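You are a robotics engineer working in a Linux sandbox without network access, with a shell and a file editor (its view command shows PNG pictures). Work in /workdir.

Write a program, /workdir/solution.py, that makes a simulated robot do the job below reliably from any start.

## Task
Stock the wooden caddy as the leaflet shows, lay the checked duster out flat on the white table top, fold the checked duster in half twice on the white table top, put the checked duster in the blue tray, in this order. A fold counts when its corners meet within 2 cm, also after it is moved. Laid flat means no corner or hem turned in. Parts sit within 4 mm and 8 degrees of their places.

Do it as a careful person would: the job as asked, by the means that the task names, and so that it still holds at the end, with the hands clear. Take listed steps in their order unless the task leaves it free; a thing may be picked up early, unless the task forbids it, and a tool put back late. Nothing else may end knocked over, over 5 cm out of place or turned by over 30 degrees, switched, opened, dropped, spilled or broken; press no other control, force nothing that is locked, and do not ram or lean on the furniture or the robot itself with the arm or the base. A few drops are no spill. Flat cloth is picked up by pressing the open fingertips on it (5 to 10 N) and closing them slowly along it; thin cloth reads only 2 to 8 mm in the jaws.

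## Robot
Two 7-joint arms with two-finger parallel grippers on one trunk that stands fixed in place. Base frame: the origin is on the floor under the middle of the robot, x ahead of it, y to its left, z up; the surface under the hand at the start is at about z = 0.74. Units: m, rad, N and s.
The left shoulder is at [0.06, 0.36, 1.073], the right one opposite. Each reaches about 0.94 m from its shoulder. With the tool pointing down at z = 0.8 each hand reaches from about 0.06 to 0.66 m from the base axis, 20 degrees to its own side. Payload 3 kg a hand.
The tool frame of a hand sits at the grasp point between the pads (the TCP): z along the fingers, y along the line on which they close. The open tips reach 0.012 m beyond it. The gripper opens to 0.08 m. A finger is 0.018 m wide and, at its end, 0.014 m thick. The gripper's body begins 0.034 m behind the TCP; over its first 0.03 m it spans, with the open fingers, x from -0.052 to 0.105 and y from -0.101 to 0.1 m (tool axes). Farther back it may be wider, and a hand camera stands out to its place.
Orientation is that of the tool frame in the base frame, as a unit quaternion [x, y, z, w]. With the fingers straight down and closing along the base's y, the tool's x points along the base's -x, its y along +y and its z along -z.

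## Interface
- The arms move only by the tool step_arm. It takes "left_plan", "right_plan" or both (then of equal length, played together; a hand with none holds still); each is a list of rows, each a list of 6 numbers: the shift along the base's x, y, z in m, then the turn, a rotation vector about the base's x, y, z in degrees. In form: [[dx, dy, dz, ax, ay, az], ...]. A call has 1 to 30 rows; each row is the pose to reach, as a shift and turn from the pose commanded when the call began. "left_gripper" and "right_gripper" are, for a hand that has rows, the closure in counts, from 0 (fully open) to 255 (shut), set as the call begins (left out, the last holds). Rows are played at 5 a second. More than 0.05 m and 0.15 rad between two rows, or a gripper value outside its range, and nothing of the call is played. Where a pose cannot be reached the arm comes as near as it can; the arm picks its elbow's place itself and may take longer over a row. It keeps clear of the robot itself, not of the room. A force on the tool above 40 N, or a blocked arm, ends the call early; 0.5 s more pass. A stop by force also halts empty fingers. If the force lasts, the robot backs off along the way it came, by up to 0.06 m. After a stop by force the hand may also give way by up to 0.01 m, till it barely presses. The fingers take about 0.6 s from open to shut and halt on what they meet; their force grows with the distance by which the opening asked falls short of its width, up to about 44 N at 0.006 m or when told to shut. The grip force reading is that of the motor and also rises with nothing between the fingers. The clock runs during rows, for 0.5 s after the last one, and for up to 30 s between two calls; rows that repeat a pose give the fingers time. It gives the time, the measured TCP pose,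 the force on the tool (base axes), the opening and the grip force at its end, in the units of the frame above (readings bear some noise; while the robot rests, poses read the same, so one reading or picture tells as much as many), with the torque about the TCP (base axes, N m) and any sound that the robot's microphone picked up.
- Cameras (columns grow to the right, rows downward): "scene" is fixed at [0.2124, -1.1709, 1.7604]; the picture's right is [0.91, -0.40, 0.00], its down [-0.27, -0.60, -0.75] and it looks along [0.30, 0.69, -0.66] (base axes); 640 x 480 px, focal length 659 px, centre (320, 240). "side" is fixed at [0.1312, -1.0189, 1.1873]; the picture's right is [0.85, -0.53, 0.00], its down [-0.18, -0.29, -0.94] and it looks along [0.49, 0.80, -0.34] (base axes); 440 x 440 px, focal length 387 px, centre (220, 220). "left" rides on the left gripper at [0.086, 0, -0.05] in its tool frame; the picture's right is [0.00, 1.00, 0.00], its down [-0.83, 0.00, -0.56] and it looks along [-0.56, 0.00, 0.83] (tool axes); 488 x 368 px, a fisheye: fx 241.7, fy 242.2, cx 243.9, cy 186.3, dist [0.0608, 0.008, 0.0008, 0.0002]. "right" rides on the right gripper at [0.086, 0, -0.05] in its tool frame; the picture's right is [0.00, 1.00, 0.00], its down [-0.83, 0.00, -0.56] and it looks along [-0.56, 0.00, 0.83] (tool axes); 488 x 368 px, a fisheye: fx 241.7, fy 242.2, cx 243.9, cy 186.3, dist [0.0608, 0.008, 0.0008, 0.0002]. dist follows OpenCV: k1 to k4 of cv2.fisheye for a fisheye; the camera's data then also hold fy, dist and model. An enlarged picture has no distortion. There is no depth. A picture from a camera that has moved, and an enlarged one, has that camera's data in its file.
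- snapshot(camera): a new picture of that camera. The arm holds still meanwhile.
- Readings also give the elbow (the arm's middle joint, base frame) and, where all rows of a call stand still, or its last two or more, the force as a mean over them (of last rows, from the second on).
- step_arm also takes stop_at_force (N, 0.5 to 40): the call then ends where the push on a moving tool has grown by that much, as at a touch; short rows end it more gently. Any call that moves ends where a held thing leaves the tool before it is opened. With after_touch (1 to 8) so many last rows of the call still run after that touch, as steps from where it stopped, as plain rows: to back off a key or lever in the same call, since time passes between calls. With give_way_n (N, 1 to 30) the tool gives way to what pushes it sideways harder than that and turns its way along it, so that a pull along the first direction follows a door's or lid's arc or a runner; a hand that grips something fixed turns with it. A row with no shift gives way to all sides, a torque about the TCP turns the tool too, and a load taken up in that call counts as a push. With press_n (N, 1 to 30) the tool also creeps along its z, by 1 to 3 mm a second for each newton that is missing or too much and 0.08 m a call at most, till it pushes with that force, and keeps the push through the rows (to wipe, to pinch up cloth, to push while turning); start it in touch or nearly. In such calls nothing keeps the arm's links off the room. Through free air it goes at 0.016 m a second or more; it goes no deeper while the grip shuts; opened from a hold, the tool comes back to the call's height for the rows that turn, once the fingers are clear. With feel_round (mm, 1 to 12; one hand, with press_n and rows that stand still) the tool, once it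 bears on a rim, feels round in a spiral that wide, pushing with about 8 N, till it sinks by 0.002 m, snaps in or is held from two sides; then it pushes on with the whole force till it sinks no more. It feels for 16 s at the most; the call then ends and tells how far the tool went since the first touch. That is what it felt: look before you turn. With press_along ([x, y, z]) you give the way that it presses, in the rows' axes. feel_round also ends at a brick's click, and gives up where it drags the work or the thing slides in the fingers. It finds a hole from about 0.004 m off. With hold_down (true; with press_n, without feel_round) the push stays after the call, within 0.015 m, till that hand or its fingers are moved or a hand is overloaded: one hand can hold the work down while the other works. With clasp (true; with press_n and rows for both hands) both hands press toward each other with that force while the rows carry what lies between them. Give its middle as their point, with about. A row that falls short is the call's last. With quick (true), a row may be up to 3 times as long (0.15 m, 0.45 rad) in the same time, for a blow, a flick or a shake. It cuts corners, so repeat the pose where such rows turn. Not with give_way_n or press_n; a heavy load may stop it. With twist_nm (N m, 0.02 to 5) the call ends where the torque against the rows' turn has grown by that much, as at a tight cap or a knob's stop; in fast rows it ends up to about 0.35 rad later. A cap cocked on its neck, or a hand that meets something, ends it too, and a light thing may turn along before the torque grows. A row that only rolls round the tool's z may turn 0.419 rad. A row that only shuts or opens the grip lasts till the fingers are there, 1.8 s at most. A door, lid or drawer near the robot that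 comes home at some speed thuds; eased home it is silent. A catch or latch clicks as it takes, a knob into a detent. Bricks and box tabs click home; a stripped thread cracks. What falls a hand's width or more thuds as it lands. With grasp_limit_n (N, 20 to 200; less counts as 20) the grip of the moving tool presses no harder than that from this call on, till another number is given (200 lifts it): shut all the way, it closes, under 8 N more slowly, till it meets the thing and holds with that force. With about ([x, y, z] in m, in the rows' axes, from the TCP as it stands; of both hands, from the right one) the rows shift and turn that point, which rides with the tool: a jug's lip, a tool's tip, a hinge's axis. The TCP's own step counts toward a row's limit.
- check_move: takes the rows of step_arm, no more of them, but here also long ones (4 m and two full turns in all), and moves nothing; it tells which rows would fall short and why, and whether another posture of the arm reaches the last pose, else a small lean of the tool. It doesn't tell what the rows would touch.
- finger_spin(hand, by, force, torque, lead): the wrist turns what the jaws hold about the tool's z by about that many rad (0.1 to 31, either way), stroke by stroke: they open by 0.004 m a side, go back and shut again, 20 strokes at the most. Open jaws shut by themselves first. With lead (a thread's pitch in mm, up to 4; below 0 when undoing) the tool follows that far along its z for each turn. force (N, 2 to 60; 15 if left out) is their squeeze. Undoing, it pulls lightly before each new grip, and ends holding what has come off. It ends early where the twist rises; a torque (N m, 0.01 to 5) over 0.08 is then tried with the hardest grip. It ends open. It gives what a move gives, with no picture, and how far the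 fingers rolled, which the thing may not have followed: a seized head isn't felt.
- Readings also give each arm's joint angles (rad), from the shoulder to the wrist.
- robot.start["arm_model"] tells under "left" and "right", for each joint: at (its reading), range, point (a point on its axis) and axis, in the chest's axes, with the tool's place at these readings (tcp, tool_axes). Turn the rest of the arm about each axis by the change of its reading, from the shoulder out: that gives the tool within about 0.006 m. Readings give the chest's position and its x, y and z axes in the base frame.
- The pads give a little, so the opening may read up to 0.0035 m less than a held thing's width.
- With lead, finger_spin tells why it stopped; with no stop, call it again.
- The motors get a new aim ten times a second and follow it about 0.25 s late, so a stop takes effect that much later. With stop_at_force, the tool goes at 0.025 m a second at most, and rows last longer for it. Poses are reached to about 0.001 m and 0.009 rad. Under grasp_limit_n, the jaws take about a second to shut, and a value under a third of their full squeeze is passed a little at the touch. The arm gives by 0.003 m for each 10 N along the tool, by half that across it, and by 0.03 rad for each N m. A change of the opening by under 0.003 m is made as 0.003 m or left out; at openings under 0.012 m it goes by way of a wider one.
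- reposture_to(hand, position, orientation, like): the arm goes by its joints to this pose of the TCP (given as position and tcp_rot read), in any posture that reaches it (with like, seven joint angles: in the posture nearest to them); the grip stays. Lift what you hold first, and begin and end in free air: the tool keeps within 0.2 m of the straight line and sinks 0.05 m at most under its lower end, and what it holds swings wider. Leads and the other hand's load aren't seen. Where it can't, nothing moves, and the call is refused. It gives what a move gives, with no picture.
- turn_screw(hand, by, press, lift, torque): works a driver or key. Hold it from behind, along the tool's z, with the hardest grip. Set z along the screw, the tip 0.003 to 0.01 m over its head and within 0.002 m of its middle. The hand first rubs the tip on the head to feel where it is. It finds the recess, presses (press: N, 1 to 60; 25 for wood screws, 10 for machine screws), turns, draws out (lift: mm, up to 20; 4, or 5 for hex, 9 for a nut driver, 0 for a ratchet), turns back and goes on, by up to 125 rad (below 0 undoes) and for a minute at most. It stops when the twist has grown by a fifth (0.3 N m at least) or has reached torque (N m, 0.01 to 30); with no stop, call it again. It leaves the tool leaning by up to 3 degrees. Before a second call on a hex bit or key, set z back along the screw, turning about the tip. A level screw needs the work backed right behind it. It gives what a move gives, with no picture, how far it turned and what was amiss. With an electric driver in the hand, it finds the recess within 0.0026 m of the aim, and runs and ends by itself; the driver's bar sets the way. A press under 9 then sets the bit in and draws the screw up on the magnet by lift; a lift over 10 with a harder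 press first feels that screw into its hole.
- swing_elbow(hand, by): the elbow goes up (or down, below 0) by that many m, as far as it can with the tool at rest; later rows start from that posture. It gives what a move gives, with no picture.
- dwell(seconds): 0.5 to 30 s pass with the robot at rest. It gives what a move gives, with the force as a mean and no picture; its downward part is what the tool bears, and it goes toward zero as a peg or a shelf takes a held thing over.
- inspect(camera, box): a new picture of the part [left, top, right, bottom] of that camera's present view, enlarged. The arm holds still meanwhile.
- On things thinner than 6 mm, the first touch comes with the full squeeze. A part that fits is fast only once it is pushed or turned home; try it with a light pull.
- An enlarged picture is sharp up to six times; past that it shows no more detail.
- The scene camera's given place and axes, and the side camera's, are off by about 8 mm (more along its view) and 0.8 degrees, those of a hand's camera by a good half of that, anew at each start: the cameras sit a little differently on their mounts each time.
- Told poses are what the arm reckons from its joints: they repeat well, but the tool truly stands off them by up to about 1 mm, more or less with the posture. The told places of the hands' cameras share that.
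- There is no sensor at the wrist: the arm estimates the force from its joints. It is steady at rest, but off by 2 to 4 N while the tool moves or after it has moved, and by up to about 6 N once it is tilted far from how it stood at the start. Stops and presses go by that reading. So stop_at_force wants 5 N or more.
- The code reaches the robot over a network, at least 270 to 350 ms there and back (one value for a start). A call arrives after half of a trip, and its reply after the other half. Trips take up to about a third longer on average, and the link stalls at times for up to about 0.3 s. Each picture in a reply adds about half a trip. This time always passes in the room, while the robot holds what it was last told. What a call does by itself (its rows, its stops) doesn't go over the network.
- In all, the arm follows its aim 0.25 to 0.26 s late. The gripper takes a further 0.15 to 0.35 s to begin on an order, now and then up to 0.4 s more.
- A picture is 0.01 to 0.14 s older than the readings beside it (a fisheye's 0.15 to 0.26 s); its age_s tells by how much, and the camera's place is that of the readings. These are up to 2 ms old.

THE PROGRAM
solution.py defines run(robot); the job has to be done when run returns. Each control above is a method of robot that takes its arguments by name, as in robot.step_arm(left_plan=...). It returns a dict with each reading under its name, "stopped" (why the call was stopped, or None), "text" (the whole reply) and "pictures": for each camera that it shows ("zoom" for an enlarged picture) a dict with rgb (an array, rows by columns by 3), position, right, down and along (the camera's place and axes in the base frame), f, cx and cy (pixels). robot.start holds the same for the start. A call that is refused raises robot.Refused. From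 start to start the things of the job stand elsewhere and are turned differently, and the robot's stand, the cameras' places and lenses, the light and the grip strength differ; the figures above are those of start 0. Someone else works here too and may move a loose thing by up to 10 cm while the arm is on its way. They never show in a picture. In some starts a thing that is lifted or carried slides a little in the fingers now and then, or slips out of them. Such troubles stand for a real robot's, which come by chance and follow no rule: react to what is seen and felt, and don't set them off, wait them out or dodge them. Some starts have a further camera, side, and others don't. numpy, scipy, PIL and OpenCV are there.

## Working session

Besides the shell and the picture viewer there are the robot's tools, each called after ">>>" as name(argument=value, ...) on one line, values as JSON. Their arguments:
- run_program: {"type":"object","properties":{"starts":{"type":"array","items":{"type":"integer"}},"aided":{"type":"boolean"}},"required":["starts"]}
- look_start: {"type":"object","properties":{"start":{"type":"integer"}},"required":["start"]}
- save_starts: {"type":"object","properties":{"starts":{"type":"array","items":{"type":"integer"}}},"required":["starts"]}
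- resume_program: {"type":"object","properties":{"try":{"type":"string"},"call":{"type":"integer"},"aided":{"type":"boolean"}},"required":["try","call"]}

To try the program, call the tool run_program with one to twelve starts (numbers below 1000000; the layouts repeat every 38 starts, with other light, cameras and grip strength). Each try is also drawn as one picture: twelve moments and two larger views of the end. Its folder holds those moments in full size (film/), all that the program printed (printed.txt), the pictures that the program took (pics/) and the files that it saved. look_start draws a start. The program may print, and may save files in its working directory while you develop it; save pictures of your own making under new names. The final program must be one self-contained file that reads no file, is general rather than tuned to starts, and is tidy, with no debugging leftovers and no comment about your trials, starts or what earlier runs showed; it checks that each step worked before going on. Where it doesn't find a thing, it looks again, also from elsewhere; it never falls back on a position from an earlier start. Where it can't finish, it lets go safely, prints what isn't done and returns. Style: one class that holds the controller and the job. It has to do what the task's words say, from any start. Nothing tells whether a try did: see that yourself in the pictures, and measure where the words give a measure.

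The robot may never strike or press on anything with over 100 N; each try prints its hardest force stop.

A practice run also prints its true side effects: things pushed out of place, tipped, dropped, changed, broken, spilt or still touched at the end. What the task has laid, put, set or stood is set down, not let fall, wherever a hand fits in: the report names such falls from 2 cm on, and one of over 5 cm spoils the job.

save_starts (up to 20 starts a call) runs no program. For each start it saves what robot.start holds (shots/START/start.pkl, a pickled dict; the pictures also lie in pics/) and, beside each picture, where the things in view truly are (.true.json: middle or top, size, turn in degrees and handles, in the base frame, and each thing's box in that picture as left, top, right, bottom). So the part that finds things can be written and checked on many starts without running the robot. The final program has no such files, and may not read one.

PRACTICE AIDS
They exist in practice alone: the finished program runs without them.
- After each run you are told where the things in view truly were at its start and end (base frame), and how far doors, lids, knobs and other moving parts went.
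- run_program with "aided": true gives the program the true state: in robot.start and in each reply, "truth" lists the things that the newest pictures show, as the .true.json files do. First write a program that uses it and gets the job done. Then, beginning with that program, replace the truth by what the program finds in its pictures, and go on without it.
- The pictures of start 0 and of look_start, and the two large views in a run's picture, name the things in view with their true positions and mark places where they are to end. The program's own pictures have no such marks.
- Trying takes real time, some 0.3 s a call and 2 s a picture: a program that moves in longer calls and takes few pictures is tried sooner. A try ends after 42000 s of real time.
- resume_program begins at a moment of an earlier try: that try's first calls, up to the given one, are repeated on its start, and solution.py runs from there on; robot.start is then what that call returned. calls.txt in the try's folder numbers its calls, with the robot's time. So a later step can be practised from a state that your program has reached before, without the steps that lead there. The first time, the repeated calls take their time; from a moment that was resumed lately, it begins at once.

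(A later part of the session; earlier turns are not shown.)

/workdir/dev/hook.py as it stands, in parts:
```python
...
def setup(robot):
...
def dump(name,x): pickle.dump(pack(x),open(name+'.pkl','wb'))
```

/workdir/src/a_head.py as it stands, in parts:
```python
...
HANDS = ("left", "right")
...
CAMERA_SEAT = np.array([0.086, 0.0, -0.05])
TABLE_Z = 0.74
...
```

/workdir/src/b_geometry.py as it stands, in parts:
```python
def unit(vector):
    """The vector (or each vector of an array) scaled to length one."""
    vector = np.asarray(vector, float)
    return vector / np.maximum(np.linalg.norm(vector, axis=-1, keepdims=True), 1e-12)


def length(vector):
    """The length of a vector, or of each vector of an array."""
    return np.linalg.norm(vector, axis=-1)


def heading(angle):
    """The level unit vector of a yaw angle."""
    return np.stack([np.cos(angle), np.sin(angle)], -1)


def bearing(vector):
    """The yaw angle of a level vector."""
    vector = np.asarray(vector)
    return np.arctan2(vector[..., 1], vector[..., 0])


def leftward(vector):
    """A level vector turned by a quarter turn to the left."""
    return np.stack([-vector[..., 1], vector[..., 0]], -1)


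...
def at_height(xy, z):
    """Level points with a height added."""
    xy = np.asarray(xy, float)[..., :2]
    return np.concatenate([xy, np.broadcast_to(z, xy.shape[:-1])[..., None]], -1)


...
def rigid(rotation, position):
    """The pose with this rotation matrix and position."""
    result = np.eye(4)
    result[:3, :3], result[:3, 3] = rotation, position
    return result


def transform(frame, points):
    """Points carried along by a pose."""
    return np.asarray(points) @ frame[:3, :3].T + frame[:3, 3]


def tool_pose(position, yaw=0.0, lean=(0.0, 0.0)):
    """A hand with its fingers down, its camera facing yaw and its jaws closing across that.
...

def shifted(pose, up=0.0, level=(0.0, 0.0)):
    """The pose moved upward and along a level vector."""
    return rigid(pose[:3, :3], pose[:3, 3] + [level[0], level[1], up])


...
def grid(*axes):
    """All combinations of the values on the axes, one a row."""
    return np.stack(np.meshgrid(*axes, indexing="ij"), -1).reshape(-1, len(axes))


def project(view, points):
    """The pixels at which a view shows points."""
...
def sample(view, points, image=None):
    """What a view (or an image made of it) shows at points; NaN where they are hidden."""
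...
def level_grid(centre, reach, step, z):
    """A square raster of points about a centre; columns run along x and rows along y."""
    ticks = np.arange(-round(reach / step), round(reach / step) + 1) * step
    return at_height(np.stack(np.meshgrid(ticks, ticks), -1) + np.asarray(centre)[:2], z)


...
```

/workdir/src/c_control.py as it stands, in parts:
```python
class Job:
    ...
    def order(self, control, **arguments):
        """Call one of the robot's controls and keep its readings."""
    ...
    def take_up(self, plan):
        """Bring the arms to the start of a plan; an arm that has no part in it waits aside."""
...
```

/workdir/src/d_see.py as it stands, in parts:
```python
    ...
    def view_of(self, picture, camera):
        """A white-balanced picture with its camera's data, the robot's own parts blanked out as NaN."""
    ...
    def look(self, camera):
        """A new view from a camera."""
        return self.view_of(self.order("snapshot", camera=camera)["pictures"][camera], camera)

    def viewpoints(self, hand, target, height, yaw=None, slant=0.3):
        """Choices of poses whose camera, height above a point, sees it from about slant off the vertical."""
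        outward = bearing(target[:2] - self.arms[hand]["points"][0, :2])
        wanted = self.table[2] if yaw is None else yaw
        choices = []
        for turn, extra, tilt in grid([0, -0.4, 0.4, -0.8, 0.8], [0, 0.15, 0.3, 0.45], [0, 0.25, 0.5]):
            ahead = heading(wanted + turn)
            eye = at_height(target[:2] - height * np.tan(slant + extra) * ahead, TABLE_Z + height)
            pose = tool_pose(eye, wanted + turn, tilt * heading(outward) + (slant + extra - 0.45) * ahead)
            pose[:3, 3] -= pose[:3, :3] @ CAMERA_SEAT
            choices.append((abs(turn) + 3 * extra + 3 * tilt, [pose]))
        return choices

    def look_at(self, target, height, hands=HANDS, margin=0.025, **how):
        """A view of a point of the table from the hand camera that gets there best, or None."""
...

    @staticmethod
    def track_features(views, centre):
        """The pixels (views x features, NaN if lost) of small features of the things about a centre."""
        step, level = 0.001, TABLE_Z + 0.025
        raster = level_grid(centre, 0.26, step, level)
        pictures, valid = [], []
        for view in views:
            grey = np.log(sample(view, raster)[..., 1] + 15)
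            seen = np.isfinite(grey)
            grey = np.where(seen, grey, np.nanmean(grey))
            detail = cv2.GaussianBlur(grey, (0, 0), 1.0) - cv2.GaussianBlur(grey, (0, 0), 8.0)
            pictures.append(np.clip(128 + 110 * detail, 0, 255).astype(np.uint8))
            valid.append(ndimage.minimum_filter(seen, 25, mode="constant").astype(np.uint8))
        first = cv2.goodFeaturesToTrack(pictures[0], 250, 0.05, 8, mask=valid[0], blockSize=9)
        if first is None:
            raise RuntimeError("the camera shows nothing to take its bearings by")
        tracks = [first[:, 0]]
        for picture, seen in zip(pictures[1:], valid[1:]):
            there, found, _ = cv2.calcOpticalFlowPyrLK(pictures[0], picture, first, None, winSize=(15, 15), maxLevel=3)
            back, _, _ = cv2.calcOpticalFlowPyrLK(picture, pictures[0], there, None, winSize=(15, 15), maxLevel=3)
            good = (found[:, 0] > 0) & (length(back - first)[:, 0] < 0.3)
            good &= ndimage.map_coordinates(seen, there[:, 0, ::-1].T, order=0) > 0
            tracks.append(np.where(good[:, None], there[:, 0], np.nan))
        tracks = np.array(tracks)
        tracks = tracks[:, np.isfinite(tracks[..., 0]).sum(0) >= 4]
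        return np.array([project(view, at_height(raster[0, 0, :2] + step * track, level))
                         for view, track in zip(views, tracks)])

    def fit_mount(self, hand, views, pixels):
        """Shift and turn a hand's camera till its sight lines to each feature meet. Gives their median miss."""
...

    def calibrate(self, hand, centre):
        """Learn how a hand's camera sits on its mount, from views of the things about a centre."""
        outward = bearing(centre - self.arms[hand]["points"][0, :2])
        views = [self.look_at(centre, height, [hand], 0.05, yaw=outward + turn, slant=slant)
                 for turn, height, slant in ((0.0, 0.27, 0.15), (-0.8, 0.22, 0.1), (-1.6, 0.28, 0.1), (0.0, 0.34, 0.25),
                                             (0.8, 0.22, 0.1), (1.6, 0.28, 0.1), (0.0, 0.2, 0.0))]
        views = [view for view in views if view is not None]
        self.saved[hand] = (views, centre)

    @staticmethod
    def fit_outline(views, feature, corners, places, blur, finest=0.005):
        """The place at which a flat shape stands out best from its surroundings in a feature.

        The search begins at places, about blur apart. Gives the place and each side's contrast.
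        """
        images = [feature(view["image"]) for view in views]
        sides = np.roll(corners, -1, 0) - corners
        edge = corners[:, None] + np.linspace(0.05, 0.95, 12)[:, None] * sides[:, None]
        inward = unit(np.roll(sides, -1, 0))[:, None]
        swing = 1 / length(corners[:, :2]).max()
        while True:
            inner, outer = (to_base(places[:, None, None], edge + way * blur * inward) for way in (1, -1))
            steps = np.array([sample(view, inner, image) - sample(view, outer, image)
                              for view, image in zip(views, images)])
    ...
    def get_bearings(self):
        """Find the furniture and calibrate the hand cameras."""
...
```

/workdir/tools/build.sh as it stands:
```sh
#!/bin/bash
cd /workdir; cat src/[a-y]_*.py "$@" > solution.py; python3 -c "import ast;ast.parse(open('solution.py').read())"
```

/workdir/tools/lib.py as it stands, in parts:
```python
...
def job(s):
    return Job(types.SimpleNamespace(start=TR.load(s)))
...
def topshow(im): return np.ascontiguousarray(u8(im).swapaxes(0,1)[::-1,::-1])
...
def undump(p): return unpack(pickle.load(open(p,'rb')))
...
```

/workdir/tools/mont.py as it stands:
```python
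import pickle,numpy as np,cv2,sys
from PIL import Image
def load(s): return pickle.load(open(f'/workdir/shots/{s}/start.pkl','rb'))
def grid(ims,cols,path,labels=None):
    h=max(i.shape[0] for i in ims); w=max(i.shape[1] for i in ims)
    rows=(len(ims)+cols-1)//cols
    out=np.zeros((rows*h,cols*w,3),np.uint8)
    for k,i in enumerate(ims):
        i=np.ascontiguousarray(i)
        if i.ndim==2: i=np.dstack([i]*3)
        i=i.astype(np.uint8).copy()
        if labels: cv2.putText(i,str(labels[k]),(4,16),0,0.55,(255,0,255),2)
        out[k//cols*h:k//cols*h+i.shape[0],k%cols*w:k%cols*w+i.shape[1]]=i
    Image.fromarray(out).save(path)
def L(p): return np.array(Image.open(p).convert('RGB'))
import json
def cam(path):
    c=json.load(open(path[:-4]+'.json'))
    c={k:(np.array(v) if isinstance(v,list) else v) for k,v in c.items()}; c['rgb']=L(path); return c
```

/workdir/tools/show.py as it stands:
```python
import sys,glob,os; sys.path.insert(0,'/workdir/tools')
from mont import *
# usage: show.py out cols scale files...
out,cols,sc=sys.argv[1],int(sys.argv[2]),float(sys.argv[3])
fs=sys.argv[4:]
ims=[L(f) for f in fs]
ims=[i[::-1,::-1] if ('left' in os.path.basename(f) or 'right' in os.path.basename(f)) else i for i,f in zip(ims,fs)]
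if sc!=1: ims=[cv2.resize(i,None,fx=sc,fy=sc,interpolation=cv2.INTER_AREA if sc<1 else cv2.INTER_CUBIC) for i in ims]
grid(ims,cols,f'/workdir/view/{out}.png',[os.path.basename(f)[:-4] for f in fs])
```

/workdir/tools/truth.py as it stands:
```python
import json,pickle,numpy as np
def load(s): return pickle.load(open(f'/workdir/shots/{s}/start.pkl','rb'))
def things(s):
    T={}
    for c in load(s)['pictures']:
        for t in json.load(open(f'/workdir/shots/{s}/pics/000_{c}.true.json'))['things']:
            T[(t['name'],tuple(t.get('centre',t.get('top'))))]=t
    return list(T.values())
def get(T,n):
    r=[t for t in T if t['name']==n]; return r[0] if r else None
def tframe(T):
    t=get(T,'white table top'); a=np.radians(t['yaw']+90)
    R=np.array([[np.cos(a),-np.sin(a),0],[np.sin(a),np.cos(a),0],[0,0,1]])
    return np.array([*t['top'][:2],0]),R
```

>>> run_program(starts=[0,9,10,18,27,35], aided=true)

```text
start 0: the program ran to its end; ended at 67 s after 42 calls; force stops 0; side effects: none; picture: runs/017_start0/film.png
truly, at the start (base frame, m): wooden caddy middle [0.66, 0.216, 0.78], turned -86.0 degrees; white sleeving spool middle [0.523, 0.24, 0.762], turned -17.0 degrees; red sleeving spool middle [0.424, 0.304, 0.762], turned -158.0 degrees; yellow sleeving spool middle [0.492, 0.041, 0.762], turned -63.0 degrees; green sleeving spool middle [0.713, 0.41, 0.762], turned 6.0 degrees; blue terminal pot middle [0.446, 0.237, 0.764], turned -117.0 degrees; red terminal pot middle [0.526, 0.165, 0.764], turned -179.0 degrees; yellow terminal pot middle [0.65, 0.507, 0.764], turned 78.0 degrees; amber tape roll middle [0.53, 0.38, 0.749], turned -110.0 degrees; amber tape roll middle [0.468, 0.496, 0.749], turned 65.0 degrees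; amber tape roll middle [0.574, 0.499, 0.749], turned 162.0 degrees; checked duster middle [0.627, -0.164, 0.765], its own corners [[0.549, -0.064, 0.743], [0.617, -0.151, 0.741], [0.72, -0.239, 0.741], [0.623, -0.098, 0.775]], 17% lying open; white table top top [0.723, -0.097, 0.74], turned -88.0 degrees; tray top [0.619, -0.489, 0.744], turned -104.0 degrees; blue tray middle [0.619, -0.489, 0.757], turned -104.0 degrees; caddy leaflet middle [0.916, 0.292, 0.873], turned -89.0 degrees
truly, at the end (base frame, m): wooden caddy middle [0.66, 0.216, 0.78], turned -86.0 degrees; white sleeving spool middle [0.523, 0.24, 0.762], turned -17.0 degrees; red sleeving spool middle [0.424, 0.304, 0.762], turned -158.0 degrees; yellow sleeving spool middle [0.492, 0.041, 0.762], turned -63.0 degrees; green sleeving spool middle [0.713, 0.41, 0.762], turned 6.0 degrees; blue terminal pot middle [0.446, 0.237, 0.764], turned -117.0 degrees; red terminal pot middle [0.526, 0.165, 0.764], turned -179.0 degrees; yellow terminal pot middle [0.65, 0.507, 0.764], turned 78.0 degrees; amber tape roll middle [0.53, 0.38, 0.749], turned -110.0 degrees; amber tape roll middle [0.468, 0.496, 0.749], turned 65.0 degrees; amber tape roll middle [0.574, 0.499, 0.749], turned 162.0 degrees; checked duster middle [0.627, -0.164, 0.765], its own corners [[0.549, -0.064, 0.743], [0.617, -0.151, 0.741], [0.72, -0.239, 0.741], [0.623, -0.098, 0.775]], 17% lying open; white table top top [0.723, -0.097, 0.74], turned -88.0 degrees; tray top [0.619, -0.489, 0.744], turned -104.0 degrees; blue tray middle [0.619, -0.489, 0.757], turned -104.0 degrees; caddy leaflet middle [0.916, 0.292, 0.873], turned -89.0 degrees

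start 9: the program ran to its end; ended at 65 s after 42 calls; force stops 0; side effects: none; picture: runs/017_start9/film.png
truly, at the start (base frame, m): wooden caddy middle [0.754, 0.421, 0.78], turned -100.0 degrees; white sleeving spool middle [0.493, 0.24, 0.762], turned 59.0 degrees; red sleeving spool middle [0.796, 0.601, 0.762], turned -95.0 degrees; yellow sleeving spool middle [0.563, 0.366, 0.762], turned -11.0 degrees; green sleeving spool middle [0.821, 0.662, 0.762], turned 83.0 degrees; blue terminal pot middle [0.582, 0.149, 0.764], turned -54.0 degrees; red terminal pot middle [0.607, 0.231, 0.764], turned -29.0 degrees; yellow terminal pot middle [0.646, 0.518, 0.764], turned -71.0 degrees; amber tape roll middle [0.547, 0.494, 0.749], turned 128.0 degrees; amber tape roll middle [0.699, 0.629, 0.749], turned 83.0 degrees; amber tape roll middle [0.559, 0.646, 0.749], turned 144.0 degrees; checked duster middle [0.671, -0.024, 0.767], its own corners [[0.57, 0.008, 0.741], [0.669, -0.025, 0.741], [0.791, -0.048, 0.741], [0.625, -0.053, 0.761]], 16% lying open; white table top top [0.734, 0.011, 0.74], turned -100.0 degrees; tray top [0.637, -0.398, 0.744], turned -128.0 degrees
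truly, at the end (base frame, m): wooden caddy middle [0.754, 0.421, 0.78], turned -100.0 degrees; white sleeving spool middle [0.493, 0.24, 0.762], turned 59.0 degrees; red sleeving spool middle [0.796, 0.601, 0.762], turned -95.0 degrees; yellow sleeving spool middle [0.563, 0.366, 0.762], turned -11.0 degrees; green sleeving spool middle [0.821, 0.662, 0.762], turned 83.0 degrees; blue terminal pot middle [0.582, 0.149, 0.764], turned -54.0 degrees; red terminal pot middle [0.607, 0.231, 0.764], turned -29.0 degrees; yellow terminal pot middle [0.646, 0.518, 0.764], turned -71.0 degrees; amber tape roll middle [0.547, 0.494, 0.749], turned 128.0 degrees; amber tape roll middle [0.699, 0.629, 0.749], turned 83.0 degrees; amber tape roll middle [0.559, 0.646, 0.749], turned 144.0 degrees; checked duster middle [0.671, -0.024, 0.767], its own corners [[0.57, 0.008, 0.741], [0.669, -0.025, 0.741], [0.791, -0.048, 0.741], [0.625, -0.053, 0.761]], 16% lying open; white table top top [0.734, 0.011, 0.74], turned -100.0 degrees; tray top [0.637, -0.398, 0.744], turned -128.0 degrees; blue tray middle [0.637, -0.398, 0.757], turned -128.0 degrees

start 10: the program ran to its end; ended at 72 s after 43 calls; force stops 0; side effects: none; picture: runs/017_start10/film.png
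truly, at the start (base frame, m): wooden caddy middle [0.83, -0.1, 0.78], turned -134.0 degrees; white sleeving spool middle [0.765, 0.083, 0.762], turned 51.0 degrees; red sleeving spool middle [0.724, 0.218, 0.762], turned 40.0 degrees; yellow sleeving spool middle [0.597, -0.059, 0.762], turned -56.0 degrees; green sleeving spool middle [0.474, -0.097, 0.762], turned 92.0 degrees; blue terminal pot middle [0.529, -0.273, 0.764], turned -146.0 degrees; red terminal pot middle [0.691, 0.046, 0.764], turned 38.0 degrees; yellow terminal pot middle [0.707, -0.045, 0.764], turned 95.0 degrees; amber tape roll middle [0.793, 0.157, 0.749], turned -72.0 degrees; amber tape roll middle [0.664, -0.238, 0.749], turned -149.0 degrees; amber tape roll middle [0.886, 0.109, 0.749], turned 126.0 degrees; checked duster middle [0.615, -0.437, 0.766], its own corners [[0.547, -0.33, 0.741], [0.611, -0.415, 0.741], [0.693, -0.525, 0.741], [0.583, -0.409, 0.799]], 15% lying open; white table top top [0.64, -0.465, 0.74], turned -123.0 degrees; tray top [0.376, -0.81, 0.744], turned -110.0 degrees
truly, at the end (base frame, m): wooden caddy middle [0.83, -0.1, 0.78], turned -134.0 degrees; white sleeving spool middle [0.765, 0.083, 0.762], turned 51.0 degrees; red sleeving spool middle [0.724, 0.218, 0.762], turned 40.0 degrees; yellow sleeving spool middle [0.597, -0.059, 0.762], turned -56.0 degrees; green sleeving spool middle [0.474, -0.097, 0.762], turned 92.0 degrees; blue terminal pot middle [0.529, -0.273, 0.764], turned -146.0 degrees; red terminal pot middle [0.691, 0.046, 0.764], turned 38.0 degrees; yellow terminal pot middle [0.707, -0.045, 0.764], turned 95.0 degrees; amber tape roll middle [0.793, 0.157, 0.749], turned -72.0 degrees; amber tape roll middle [0.664,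 -0.238, 0.749], turned -149.0 degrees; amber tape roll middle [0.886, 0.109, 0.749], turned 126.0 degrees; checked duster middle [0.615, -0.437, 0.766], its own corners [[0.547, -0.33, 0.741], [0.611, -0.415, 0.741], [0.693, -0.525, 0.741], [0.583, -0.409, 0.799]], 15% lying open; white table top top [0.64, -0.465, 0.74], turned -123.0 degrees; tray top [0.376, -0.81, 0.744], turned -110.0 degrees; blue tray middle [0.376, -0.81, 0.757], turned -110.0 degrees

start 18: the program ran to its end; ended at 63 s after 43 calls; force stops 0; side effects: none; picture: runs/017_start18/film.png
truly, at the start (base frame, m): wooden caddy middle [0.582, 0.304, 0.78], turned 89.0 degrees; white sleeving spool middle [0.368, 0.628, 0.762], turned -47.0 degrees; red sleeving spool middle [0.334, 0.444, 0.762], turned -61.0 degrees; yellow sleeving spool middle [0.372, 0.305, 0.762], turned -100.0 degrees; green sleeving spool middle [0.465, 0.138, 0.762], turned -118.0 degrees; blue terminal pot middle [0.375, 0.108, 0.764], turned 85.0 degrees; red terminal pot middle [0.437, 0.559, 0.764], turned 45.0 degrees; yellow terminal pot middle [0.535, 0.51, 0.764], turned -145.0 degrees; amber tape roll middle [0.338, 0.54, 0.749], turned -116.0 degrees; amber tape roll middle [0.446, 0.431, 0.749], turned 103.0 degrees; amber tape roll middle [0.562, 0.613, 0.749], turned -94.0 degrees; checked duster middle [0.598, 0.062, 0.766], its own corners [[0.503, 0.1, 0.747], [0.591, 0.065, 0.741], [0.72, 0.07, 0.741], [0.574, -0.033, 0.742]], 19% lying open; white table top top [0.669, 0.032, 0.74], turned -86.0 degrees; tray top [0.629, -0.36, 0.744], turned -100.0 degrees; caddy leaflet middle [0.829, 0.429, 0.873], turned -92.0 degrees
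truly, at the end (base frame, m): wooden caddy middle [0.582, 0.304, 0.78], turned 89.0 degrees; white sleeving spool middle [0.368, 0.628, 0.762], turned -47.0 degrees; red sleeving spool middle [0.334, 0.444, 0.762], turned -61.0 degrees; yellow sleeving spool middle [0.372, 0.305, 0.762], turned -100.0 degrees; green sleeving spool middle [0.465, 0.138, 0.762], turned -118.0 degrees; blue terminal pot middle [0.375, 0.108, 0.764], turned 85.0 degrees; red terminal pot middle [0.437, 0.559, 0.764], turned 45.0 degrees; yellow terminal pot middle [0.535, 0.51, 0.764], turned -145.0 degrees; amber tape roll middle [0.338, 0.54, 0.749], turned -116.0 degrees; amber tape roll middle [0.446, 0.431, 0.749], turned 103.0 degrees; amber tape roll middle [0.562, 0.613, 0.749], turned -94.0 degrees; checked duster middle [0.598, 0.062, 0.766], its own corners [[0.503, 0.1, 0.747], [0.591, 0.065, 0.741], [0.72, 0.07, 0.741], [0.574, -0.033, 0.742]], 19% lying open; white table top top [0.669, 0.032, 0.74], turned -86.0 degrees; tray top [0.629, -0.36, 0.744], turned -100.0 degrees; caddy leaflet middle [0.829, 0.429, 0.873], turned -92.0 degrees

start 27: the program ran to its end; ended at 71 s after 43 calls; force stops 0; side effects: none; picture: runs/017_start27/film.png
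truly, at the start (base frame, m): wooden caddy middle [0.587, 0.651, 0.78], turned -92.0 degrees; white sleeving spool middle [0.384, 0.587, 0.762], turned -143.0 degrees; red sleeving spool middle [0.547, 0.883, 0.762], turned 137.0 degrees; yellow sleeving spool middle [0.56, 0.394, 0.762], turned -38.0 degrees; green sleeving spool middle [0.41, 0.507, 0.762], turned 175.0 degrees; blue terminal pot middle [0.469, 0.359, 0.764], turned -94.0 degrees; red terminal pot middle [0.333, 0.43, 0.764], turned 128.0 degrees; yellow terminal pot middle [0.637, 0.85, 0.764], turned 167.0 degrees; amber tape roll middle [0.351, 0.684, 0.749], turned 53.0 degrees; amber tape roll middle [0.439, 0.669, 0.749], turned -78.0 degrees; amber tape roll middle [0.373, 0.782, 0.749], turned -77.0 degrees; checked duster middle [0.618, 0.264, 0.769], its own corners [[0.507, 0.338, 0.745], [0.609, 0.275, 0.741], [0.702, 0.213, 0.741], [0.583, 0.271, 0.807]], 15% lying open; white table top top [0.713, 0.261, 0.74], turned -78.0 degrees; tray top [0.76, -0.068, 0.744], turned -99.0 degrees; blue tray middle [0.76, -0.068, 0.757], turned -99.0 degrees
truly, at the end (base frame, m): wooden caddy middle [0.587, 0.651, 0.78], turned -92.0 degrees; white sleeving spool middle [0.384, 0.587, 0.762], turned -143.0 degrees; red sleeving spool middle [0.547, 0.883, 0.762], turned 137.0 degrees; yellow sleeving spool middle [0.56, 0.394, 0.762], turned -38.0 degrees; green sleeving spool middle [0.41, 0.507, 0.762], turned 175.0 degrees; blue terminal pot middle [0.469, 0.359, 0.764], turned -94.0 degrees; red terminal pot middle [0.333, 0.43, 0.764], turned 128.0 degrees; yellow terminal pot middle [0.637, 0.85, 0.764], turned 167.0 degrees; amber tape roll middle [0.351, 0.684, 0.749], turned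 53.0 degrees; amber tape roll middle [0.439, 0.669, 0.749], turned -78.0 degrees; amber tape roll middle [0.373, 0.782, 0.749], turned -77.0 degrees; checked duster middle [0.618, 0.264, 0.769], its own corners [[0.507, 0.338, 0.745], [0.609, 0.275, 0.741], [0.702, 0.213, 0.741], [0.583, 0.271, 0.807]], 15% lying open; white table top top [0.713, 0.261, 0.74], turned -78.0 degrees; tray top [0.76, -0.068, 0.744], turned -99.0 degrees; caddy leaflet middle [0.844, 0.692, 0.873], turned -78.0 degrees

start 35: the program ran to its end; ended at 68 s after 42 calls; force stops 0; side effects: none; picture: runs/017_start35/film.png
truly, at the start (base frame, m): wooden caddy middle [0.653, 0.343, 0.78], turned 107.0 degrees; white sleeving spool middle [0.554, 0.648, 0.762], turned -8.0 degrees; red sleeving spool middle [0.465, 0.441, 0.762], turned 138.0 degrees; yellow sleeving spool middle [0.55, 0.151, 0.762], turned 105.0 degrees; green sleeving spool middle [0.498, 0.235, 0.762], turned -121.0 degrees; blue terminal pot middle [0.41, 0.207, 0.764], turned 93.0 degrees; red terminal pot middle [0.459, 0.528, 0.764], turned 160.0 degrees; yellow terminal pot middle [0.619, 0.702, 0.764], turned -175.0 degrees; amber tape roll middle [0.348, 0.489, 0.749], turned -72.0 degrees; amber tape roll middle [0.474, 0.35, 0.749], turned 85.0 degrees; amber tape roll middle [0.358, 0.581, 0.749], turned 163.0 degrees; checked duster middle [0.681, -0.048, 0.768], its own corners [[0.563, -0.006, 0.749], [0.667, -0.053, 0.741], [0.786, -0.074, 0.741], [0.629, -0.118, 0.746]], 17% lying open; white table top top [0.752, 0.06, 0.74], turned -78.0 degrees; tray top [0.701, -0.379, 0.744], turned -95.0 degrees; caddy leaflet middle [0.851, 0.487, 0.873], turned -69.0 degrees
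truly, at the end (base frame, m): wooden caddy middle [0.653, 0.343, 0.78], turned 107.0 degrees; white sleeving spool middle [0.554, 0.648, 0.762], turned -8.0 degrees; red sleeving spool middle [0.465, 0.441, 0.762], turned 138.0 degrees; yellow sleeving spool middle [0.55, 0.151, 0.762], turned 105.0 degrees; green sleeving spool middle [0.498, 0.235, 0.762], turned -121.0 degrees; blue terminal pot middle [0.41, 0.207, 0.764], turned 93.0 degrees; red terminal pot middle [0.459, 0.528, 0.764], turned 160.0 degrees; yellow terminal pot middle [0.619, 0.702, 0.764], turned -175.0 degrees; amber tape roll middle [0.348, 0.489, 0.749], turned -72.0 degrees; amber tape roll middle [0.474, 0.35, 0.749], turned 85.0 degrees; amber tape roll middle [0.358, 0.581, 0.749], turned 163.0 degrees; checked duster middle [0.681, -0.048, 0.768], its own corners [[0.563, -0.006, 0.749], [0.667, -0.053, 0.741], [0.786, -0.074, 0.741], [0.629, -0.118, 0.746]], 17% lying open; white table top top [0.752, 0.06, 0.74], turned -78.0 degrees; tray top [0.701, -0.379, 0.744], turned -95.0 degrees; caddy leaflet middle [0.851, 0.487, 0.873], turned -69.0 degrees
```

```bash
cd /workdir; tail -1 runs/017_start0/log.txt; cat runs/017_*/log.txt | grep -o "dq [0-9.]*" | sort | uniq -c; grep -h Error runs/017_*/log.txt; cat > /tmp/t4.py <<'E'
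exec(open('/workdir/tools/lib.py').read())
ims=[]
for s in (0,9,10,18,27,35):
    j=job(s); D=undump(f'/workdir/runs/017_start{s}/saved.pkl')
    for h in HANDS:
        V,c=D[h]; t=time.time(); P=j.track_features(V,c); m=j.fit_mount(h,V,P); t=time.time()-t
        def show(): M=j.mount[h]; return np.round((transform(M,CAMERA_SEAT)-CAMERA_SEAT)*1000,2),np.round(Rotation.from_matrix(M[:3,:3]).as_rotvec(degrees=True),2)
        print(s,h,'%.1fs'%t,np.isfinite(P[...,0]).sum(1),'miss %.2f mrad'%(m*1000),*show())
        if s==0 and h=='left': ims+=[topshow(sample(v,level_grid(c,0.26,0.0015,0.765))) for v in V]
montage(ims,4,'/workdir/view/a.png')
E
python3 /tmp/t4.py
```

```text
#42 66.6/47 snap left  
     16 dq 0.00
     48 dq 0.01
     42 dq 0.02
     16 dq 0.03
      6 dq 0.04
      4 dq 0.05
      3 dq 0.06
      1 dq 0.08
      1 dq 0.09
      1 dq 0.10
      1 dq 0.11
      1 dq 0.16
      1 dq 0.23
0 left 0.3s [18 15 14 18 15  8 14] miss 1.20 mrad [ 7.05  0.02 -2.27] [ 0.54  0.07 -0.5 ]
0 right 0.3s [52 48 40 52 50 44 24] miss 1.67 mrad [-0.73 -4.38 -4.89] [-0.05 -0.19  0.22]
9 left 0.3s [14 11 13 14 11 13  9] miss 1.59 mrad [ 2.21  2.49 -1.62] [ 0.25 -0.04  0.18]
9 right 0.3s [53 40 36 52 46 37 16] miss 1.82 mrad [ 2.7   4.15 -7.14] [-0.29  0.28 -0.  ]
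10 left 0.2s [15 11 13 14  6 12 10] miss 1.42 mrad [ 3.22 -1.5  -2.55] [-0.15  0.03 -0.25]
10 right 0.2s [14 10 10 13  9 11  9] miss 1.80 mrad [ 3.14  3.46 -3.85] [ 0.48 -0.18 -0.19]
18 left 0.3s [50 22 45 46 42 22 30] miss 1.48 mrad [-3.13  3.38  9.96] [-0.1  -0.24 -0.73]
18 right 0.3s [68 53 56 67 65 58 35] miss 1.38 mrad [-3.44  1.41  0.54] [-0.18  0.24 -0.14]
27 left 0.2s [31 26 25 28 22 22 11] miss 2.29 mrad [-4.24  1.98  4.78] [-0.11  0.08  0.01]
27 right 0.2s [37 29 16 36 22 19 28] miss 1.37 mrad [-6.39 -0.71  6.64] [-0.01  0.73 -1.19]
35 left 0.3s [14  9 13 14  8 11 11] miss 1.09 mrad [ 3.28  0.09 -1.97] [-0.11 -0.04 -0.75]
35 right 0.3s [74 68 61 70 61 52 60] miss 1.53 mrad [-1.   -1.58 -0.02] [-0.22 -0.79 -0.4 ]
```

View /workdir/view/a.png

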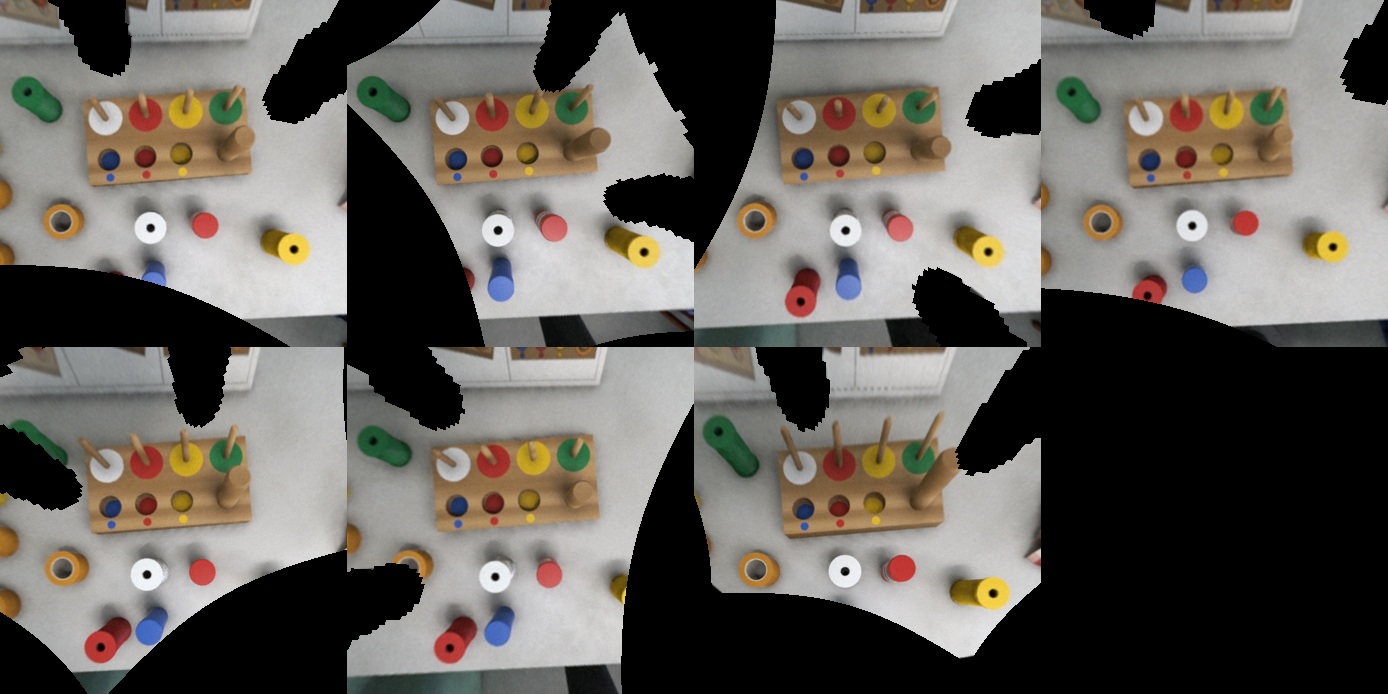

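```bash
cd /workdir && python3 - <<'E'
p='/workdir/src/d_see.py'; s=open(p).read()
a=s.index("    def calibrate"); b=s.index("    @staticmethod\n    def fit_outline")
s=s[:a]+'''    def calibrate(self, hand, centre):
        """Learn how a hand's camera sits on its mount, by turning it over the things about a centre."""
        ahead = unit(centre - self.arms[hand]["points"][0, :2])
        views = []
        for k, (turn, pitch, roll) in enumerate(((0.0, -0.15, 0.0), (0.0, -0.6, 0.0), (-0.6, -0.2, 0.45),
                                                 (-1.5, 0.0, 0.15), (0.0, 0.3, 0.0), (0.6, -0.2, -0.45),
                                                 (1.5, 0.0, -0.15))):
            choices = []
            for share, back in grid([1.0, 0.8, 0.6, 0.4], [0.07, 0.1, 0.14]):
                eye = at_height(centre - back * ahead + 0.03 * min(k, 1) * heading(2.4 * k), TABLE_Z + 0.29)
                choices.append((10 * back - 3 * share, [camera_pose(eye, bearing(ahead) + share * turn,
                                                                    share * (pitch * ahead + roll * leftward(ahead)))]))
            plan = self.plan({hand: choices}, margin=0.045)
            if plan is not None:
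                self.take_up(plan)
                views.append(self.look(hand))
        self.saved[hand] = (views, centre)
        if len(views) < 4 or self.fit_mount(hand, views, self.track_features(views, centre)) > 0.004:
            self.mount[hand] = np.eye(4)
            return False
        return True

'''+s[b:]
s=s.replace('''            pose = tool_pose(eye, wanted + turn, tilt * heading(outward) + (slant + extra - 0.45) * ahead)
            pose[:3, 3] -= pose[:3, :3] @ CAMERA_SEAT
''','''            pose = camera_pose(eye, wanted + turn, tilt * heading(outward) + (slant + extra - 0.45) * ahead)
''')
s=s.replace(".sum(0) >= 4]",".sum(0) >= 3]").replace("250, 0.05, 8","250, 0.02, 8")
open(p,'w').write(s)
p='/workdir/src/b_geometry.py'; s=open(p).read()
s=s.replace("def shifted(",'''def camera_pose(eye, yaw, lean):
    """The tool pose, turned as in tool_pose, that has the hand's camera at eye."""
    pose = tool_pose(eye, yaw, lean)
    return rigid(pose[:3, :3], transform(pose, -CAMERA_SEAT))


def shifted(''')
open(p,'w').write(s)
E
cat > dev/r2.py <<'E'
def run(robot):
    job=setup(robot)
    try:
        job.get_bearings(); Z=[]
        def zoom(p,r):
            v=job.look('left'); c=project(v,p); w=r/length(p-v['frame'][:3,3])*v['focal'][0]
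            box=np.clip([c[0]-w,c[1]-w,c[0]+w,c[1]+w],0,[488,368,488,368]).astype(int).tolist()
            Z.append((v,job.view_of(job.order('inspect',camera='left',box=box)['pictures']['zoom'],'left')))
        T=job.truth; c=np.array(T['wooden caddy']['centre'])
        job.look_at(c,0.22,['left'],slant=0.0); zoom(c,0.13)
        job.look_at(c,0.17,['left'],slant=0.9); zoom(c,0.13); zoom(np.array(T['caddy leaflet']['centre']),0.2)
        for n in ('white sleeving spool','red terminal pot','amber tape roll'):
            c=np.array(T[n]['centre']); job.look_at(c,0.17,['left'],slant=0.75); zoom(c,0.04)
        job.saved['zoom']=Z
    except Exception: traceback.print_exc(file=sys.stdout)
    job.saved['table']=job.table; dump('saved',job.saved)
E
tools/build.sh dev/hook.py dev/r2.py
```

```text
(no output)
```

>>> run_program(starts=[0,18,149], aided=true)

```text
start 0: the program ran to its end; ended at 84 s after 64 calls; force stops 0; side effects: none; picture: runs/018_start0/film.png
truly, at the start (base frame, m): wooden caddy middle [0.66, 0.216, 0.78], turned -86.0 degrees; white sleeving spool middle [0.523, 0.24, 0.762], turned -17.0 degrees; red sleeving spool middle [0.424, 0.304, 0.762], turned -158.0 degrees; yellow sleeving spool middle [0.492, 0.041, 0.762], turned -63.0 degrees; green sleeving spool middle [0.713, 0.41, 0.762], turned 6.0 degrees; blue terminal pot middle [0.446, 0.237, 0.764], turned -117.0 degrees; red terminal pot middle [0.526, 0.165, 0.764], turned -179.0 degrees; yellow terminal pot middle [0.65, 0.507, 0.764], turned 78.0 degrees; amber tape roll middle [0.53, 0.38, 0.749], turned -110.0 degrees; amber tape roll middle [0.468, 0.496, 0.749], turned 65.0 degrees; amber tape roll middle [0.574, 0.499, 0.749], turned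 162.0 degrees; checked duster middle [0.627, -0.164, 0.765], its own corners [[0.549, -0.064, 0.743], [0.617, -0.151, 0.741], [0.72, -0.239, 0.741], [0.623, -0.098, 0.775]], 17% lying open; white table top top [0.723, -0.097, 0.74], turned -88.0 degrees; tray top [0.619, -0.489, 0.744], turned -104.0 degrees; blue tray middle [0.619, -0.489, 0.757], turned -104.0 degrees; caddy leaflet middle [0.916, 0.292, 0.873], turned -89.0 degrees
truly, at the end (base frame, m): wooden caddy middle [0.66, 0.216, 0.78], turned -86.0 degrees; white sleeving spool middle [0.523, 0.24, 0.762], turned -17.0 degrees; red sleeving spool middle [0.424, 0.304, 0.762], turned -158.0 degrees; yellow sleeving spool middle [0.492, 0.041, 0.762], turned -63.0 degrees; green sleeving spool middle [0.713, 0.41, 0.762], turned 6.0 degrees; blue terminal pot middle [0.446, 0.237, 0.764], turned -117.0 degrees; red terminal pot middle [0.526, 0.165, 0.764], turned -179.0 degrees; yellow terminal pot middle [0.65, 0.507, 0.764], turned 78.0 degrees; amber tape roll middle [0.53, 0.38, 0.749], turned -110.0 degrees; amber tape roll middle [0.468, 0.496, 0.749], turned 65.0 degrees; amber tape roll middle [0.574, 0.499, 0.749], turned 162.0 degrees; checked duster middle [0.627, -0.164, 0.765], its own corners [[0.549, -0.064, 0.743], [0.617, -0.151, 0.741], [0.72, -0.239, 0.741], [0.623, -0.098, 0.775]], 17% lying open; white table top top [0.723, -0.097, 0.74], turned -88.0 degrees; tray top [0.619, -0.489, 0.744], turned -104.0 degrees; caddy leaflet middle [0.916, 0.292, 0.873], turned -89.0 degrees; blue tray middle [0.619, -0.489, 0.757], turned -104.0 degrees

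start 18: the program ran to its end; ended at 89 s after 65 calls; force stops 0; side effects: none; picture: runs/018_start18/film.png
truly, at the start (base frame, m): wooden caddy middle [0.582, 0.304, 0.78], turned 89.0 degrees; white sleeving spool middle [0.368, 0.628, 0.762], turned -47.0 degrees; red sleeving spool middle [0.334, 0.444, 0.762], turned -61.0 degrees; yellow sleeving spool middle [0.372, 0.305, 0.762], turned -100.0 degrees; green sleeving spool middle [0.465, 0.138, 0.762], turned -118.0 degrees; blue terminal pot middle [0.375, 0.108, 0.764], turned 85.0 degrees; red terminal pot middle [0.437, 0.559, 0.764], turned 45.0 degrees; yellow terminal pot middle [0.535, 0.51, 0.764], turned -145.0 degrees; amber tape roll middle [0.338, 0.54, 0.749], turned -116.0 degrees; amber tape roll middle [0.446, 0.431, 0.749], turned 103.0 degrees; amber tape roll middle [0.562, 0.613, 0.749], turned -94.0 degrees; checked duster middle [0.598, 0.062, 0.766], its own corners [[0.503, 0.1, 0.747], [0.591, 0.065, 0.741], [0.72, 0.07, 0.741], [0.574, -0.033, 0.742]], 19% lying open; white table top top [0.669, 0.032, 0.74], turned -86.0 degrees; tray top [0.629, -0.36, 0.744], turned -100.0 degrees; caddy leaflet middle [0.829, 0.429, 0.873], turned -92.0 degrees
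truly, at the end (base frame, m): wooden caddy middle [0.582, 0.304, 0.78], turned 89.0 degrees; white sleeving spool middle [0.368, 0.628, 0.762], turned -47.0 degrees; red sleeving spool middle [0.334, 0.444, 0.762], turned -61.0 degrees; yellow sleeving spool middle [0.372, 0.305, 0.762], turned -100.0 degrees; green sleeving spool middle [0.465, 0.138, 0.762], turned -118.0 degrees; blue terminal pot middle [0.375, 0.108, 0.764], turned 85.0 degrees; red terminal pot middle [0.437, 0.559, 0.764], turned 45.0 degrees; yellow terminal pot middle [0.535, 0.51, 0.764], turned -145.0 degrees; amber tape roll middle [0.338, 0.54, 0.749], turned -116.0 degrees; amber tape roll middle [0.446, 0.431, 0.749], turned 103.0 degrees; amber tape roll middle [0.562, 0.613, 0.749], turned -94.0 degrees; checked duster middle [0.598, 0.062, 0.766], its own corners [[0.503, 0.1, 0.747], [0.591, 0.065, 0.741], [0.72, 0.07, 0.741], [0.574, -0.033, 0.742]], 19% lying open; white table top top [0.669, 0.032, 0.74], turned -86.0 degrees; tray top [0.629, -0.36, 0.744], turned -100.0 degrees; caddy leaflet middle [0.829, 0.429, 0.873], turned -92.0 degrees

start 149: the program ran to its end; ended at 85 s after 62 calls; force stops 0; side effects: none; picture: runs/018_start149/film.png
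truly, at the start (base frame, m): wooden caddy middle [0.653, 0.343, 0.78], turned 107.0 degrees; white sleeving spool middle [0.554, 0.648, 0.762], turned -8.0 degrees; red sleeving spool middle [0.465, 0.441, 0.762], turned 138.0 degrees; yellow sleeving spool middle [0.55, 0.151, 0.762], turned 105.0 degrees; green sleeving spool middle [0.498, 0.235, 0.762], turned -121.0 degrees; blue terminal pot middle [0.41, 0.207, 0.764], turned 93.0 degrees; red terminal pot middle [0.459, 0.528, 0.764], turned 160.0 degrees; yellow terminal pot middle [0.619, 0.702, 0.764], turned -175.0 degrees; amber tape roll middle [0.348, 0.489, 0.749], turned -72.0 degrees; amber tape roll middle [0.474, 0.35, 0.749], turned 85.0 degrees; amber tape roll middle [0.358, 0.581, 0.749], turned 163.0 degrees; checked duster middle [0.681, -0.048, 0.768], its own corners [[0.563, -0.006, 0.749], [0.667, -0.053, 0.741], [0.786, -0.074, 0.741], [0.629, -0.118, 0.746]], 17% lying open; white table top top [0.752, 0.06, 0.74], turned -78.0 degrees; tray top [0.701, -0.379, 0.744], turned -95.0 degrees
truly, at the end (base frame, m): wooden caddy middle [0.653, 0.343, 0.78], turned 107.0 degrees; white sleeving spool middle [0.554, 0.648, 0.762], turned -8.0 degrees; red sleeving spool middle [0.465, 0.441, 0.762], turned 138.0 degrees; yellow sleeving spool middle [0.55, 0.151, 0.762], turned 105.0 degrees; green sleeving spool middle [0.498, 0.235, 0.762], turned -121.0 degrees; blue terminal pot middle [0.41, 0.207, 0.764], turned 93.0 degrees; red terminal pot middle [0.459, 0.528, 0.764], turned 160.0 degrees; yellow terminal pot middle [0.619, 0.702, 0.764], turned -175.0 degrees; amber tape roll middle [0.348, 0.489, 0.749], turned -72.0 degrees; amber tape roll middle [0.474, 0.35, 0.749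], turned 85.0 degrees; amber tape roll middle [0.358, 0.581, 0.749], turned 163.0 degrees; checked duster middle [0.681, -0.048, 0.768], its own corners [[0.563, -0.006, 0.749], [0.667, -0.053, 0.741], [0.786, -0.074, 0.741], [0.629, -0.118, 0.746]], 17% lying open; white table top top [0.752, 0.06, 0.74], turned -78.0 degrees; tray top [0.701, -0.379, 0.744], turned -95.0 degrees; caddy leaflet middle [0.851, 0.487, 0.873], turned -69.0 degrees
```

```bash
cd /workdir && grep -h -A12 Traceback runs/018_*/log.txt; sed -i 's/for s in (0,9,10,18,27,35)/for s in (0,18,149)/; s/017_/018_/; s/job(s)/job(s%38)/' /tmp/t4.py; python3 /tmp/t4.py; python3 tools/show.py a 3 1 runs/018_start149/pics/*zoom.png
```

```text
0 left 0.3s [42 26 38 28 36 32 36] miss 1.06 mrad [ 6.74 -0.06 -2.7 ] [ 0.4   0.22 -0.17]
0 right 0.3s [80 67 73 74 75 75 52] miss 1.92 mrad [-2.53 -4.03 -6.29] [-0.19  0.28  0.7 ]
18 left 0.2s [106  33  53  88  88  93  32] miss 0.98 mrad [-5.19  4.06 11.36] [-0.68  0.    0.71]
18 right 0.2s [101  59  87  72  87  82  65] miss 0.99 mrad [-4.17  0.89 -0.06] [-0.13  0.49 -0.54]
149 left 0.2s [58 28 41 37 35 48 38] miss 1.43 mrad [-2.66  0.16  3.86] [-0.23  0.14  0.26]
149 right 0.2s [104  69  81  80  89  75  67] miss 1.45 mrad [-2.23  3.84  1.4 ] [ 0.22 -0.01  0.07]
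```

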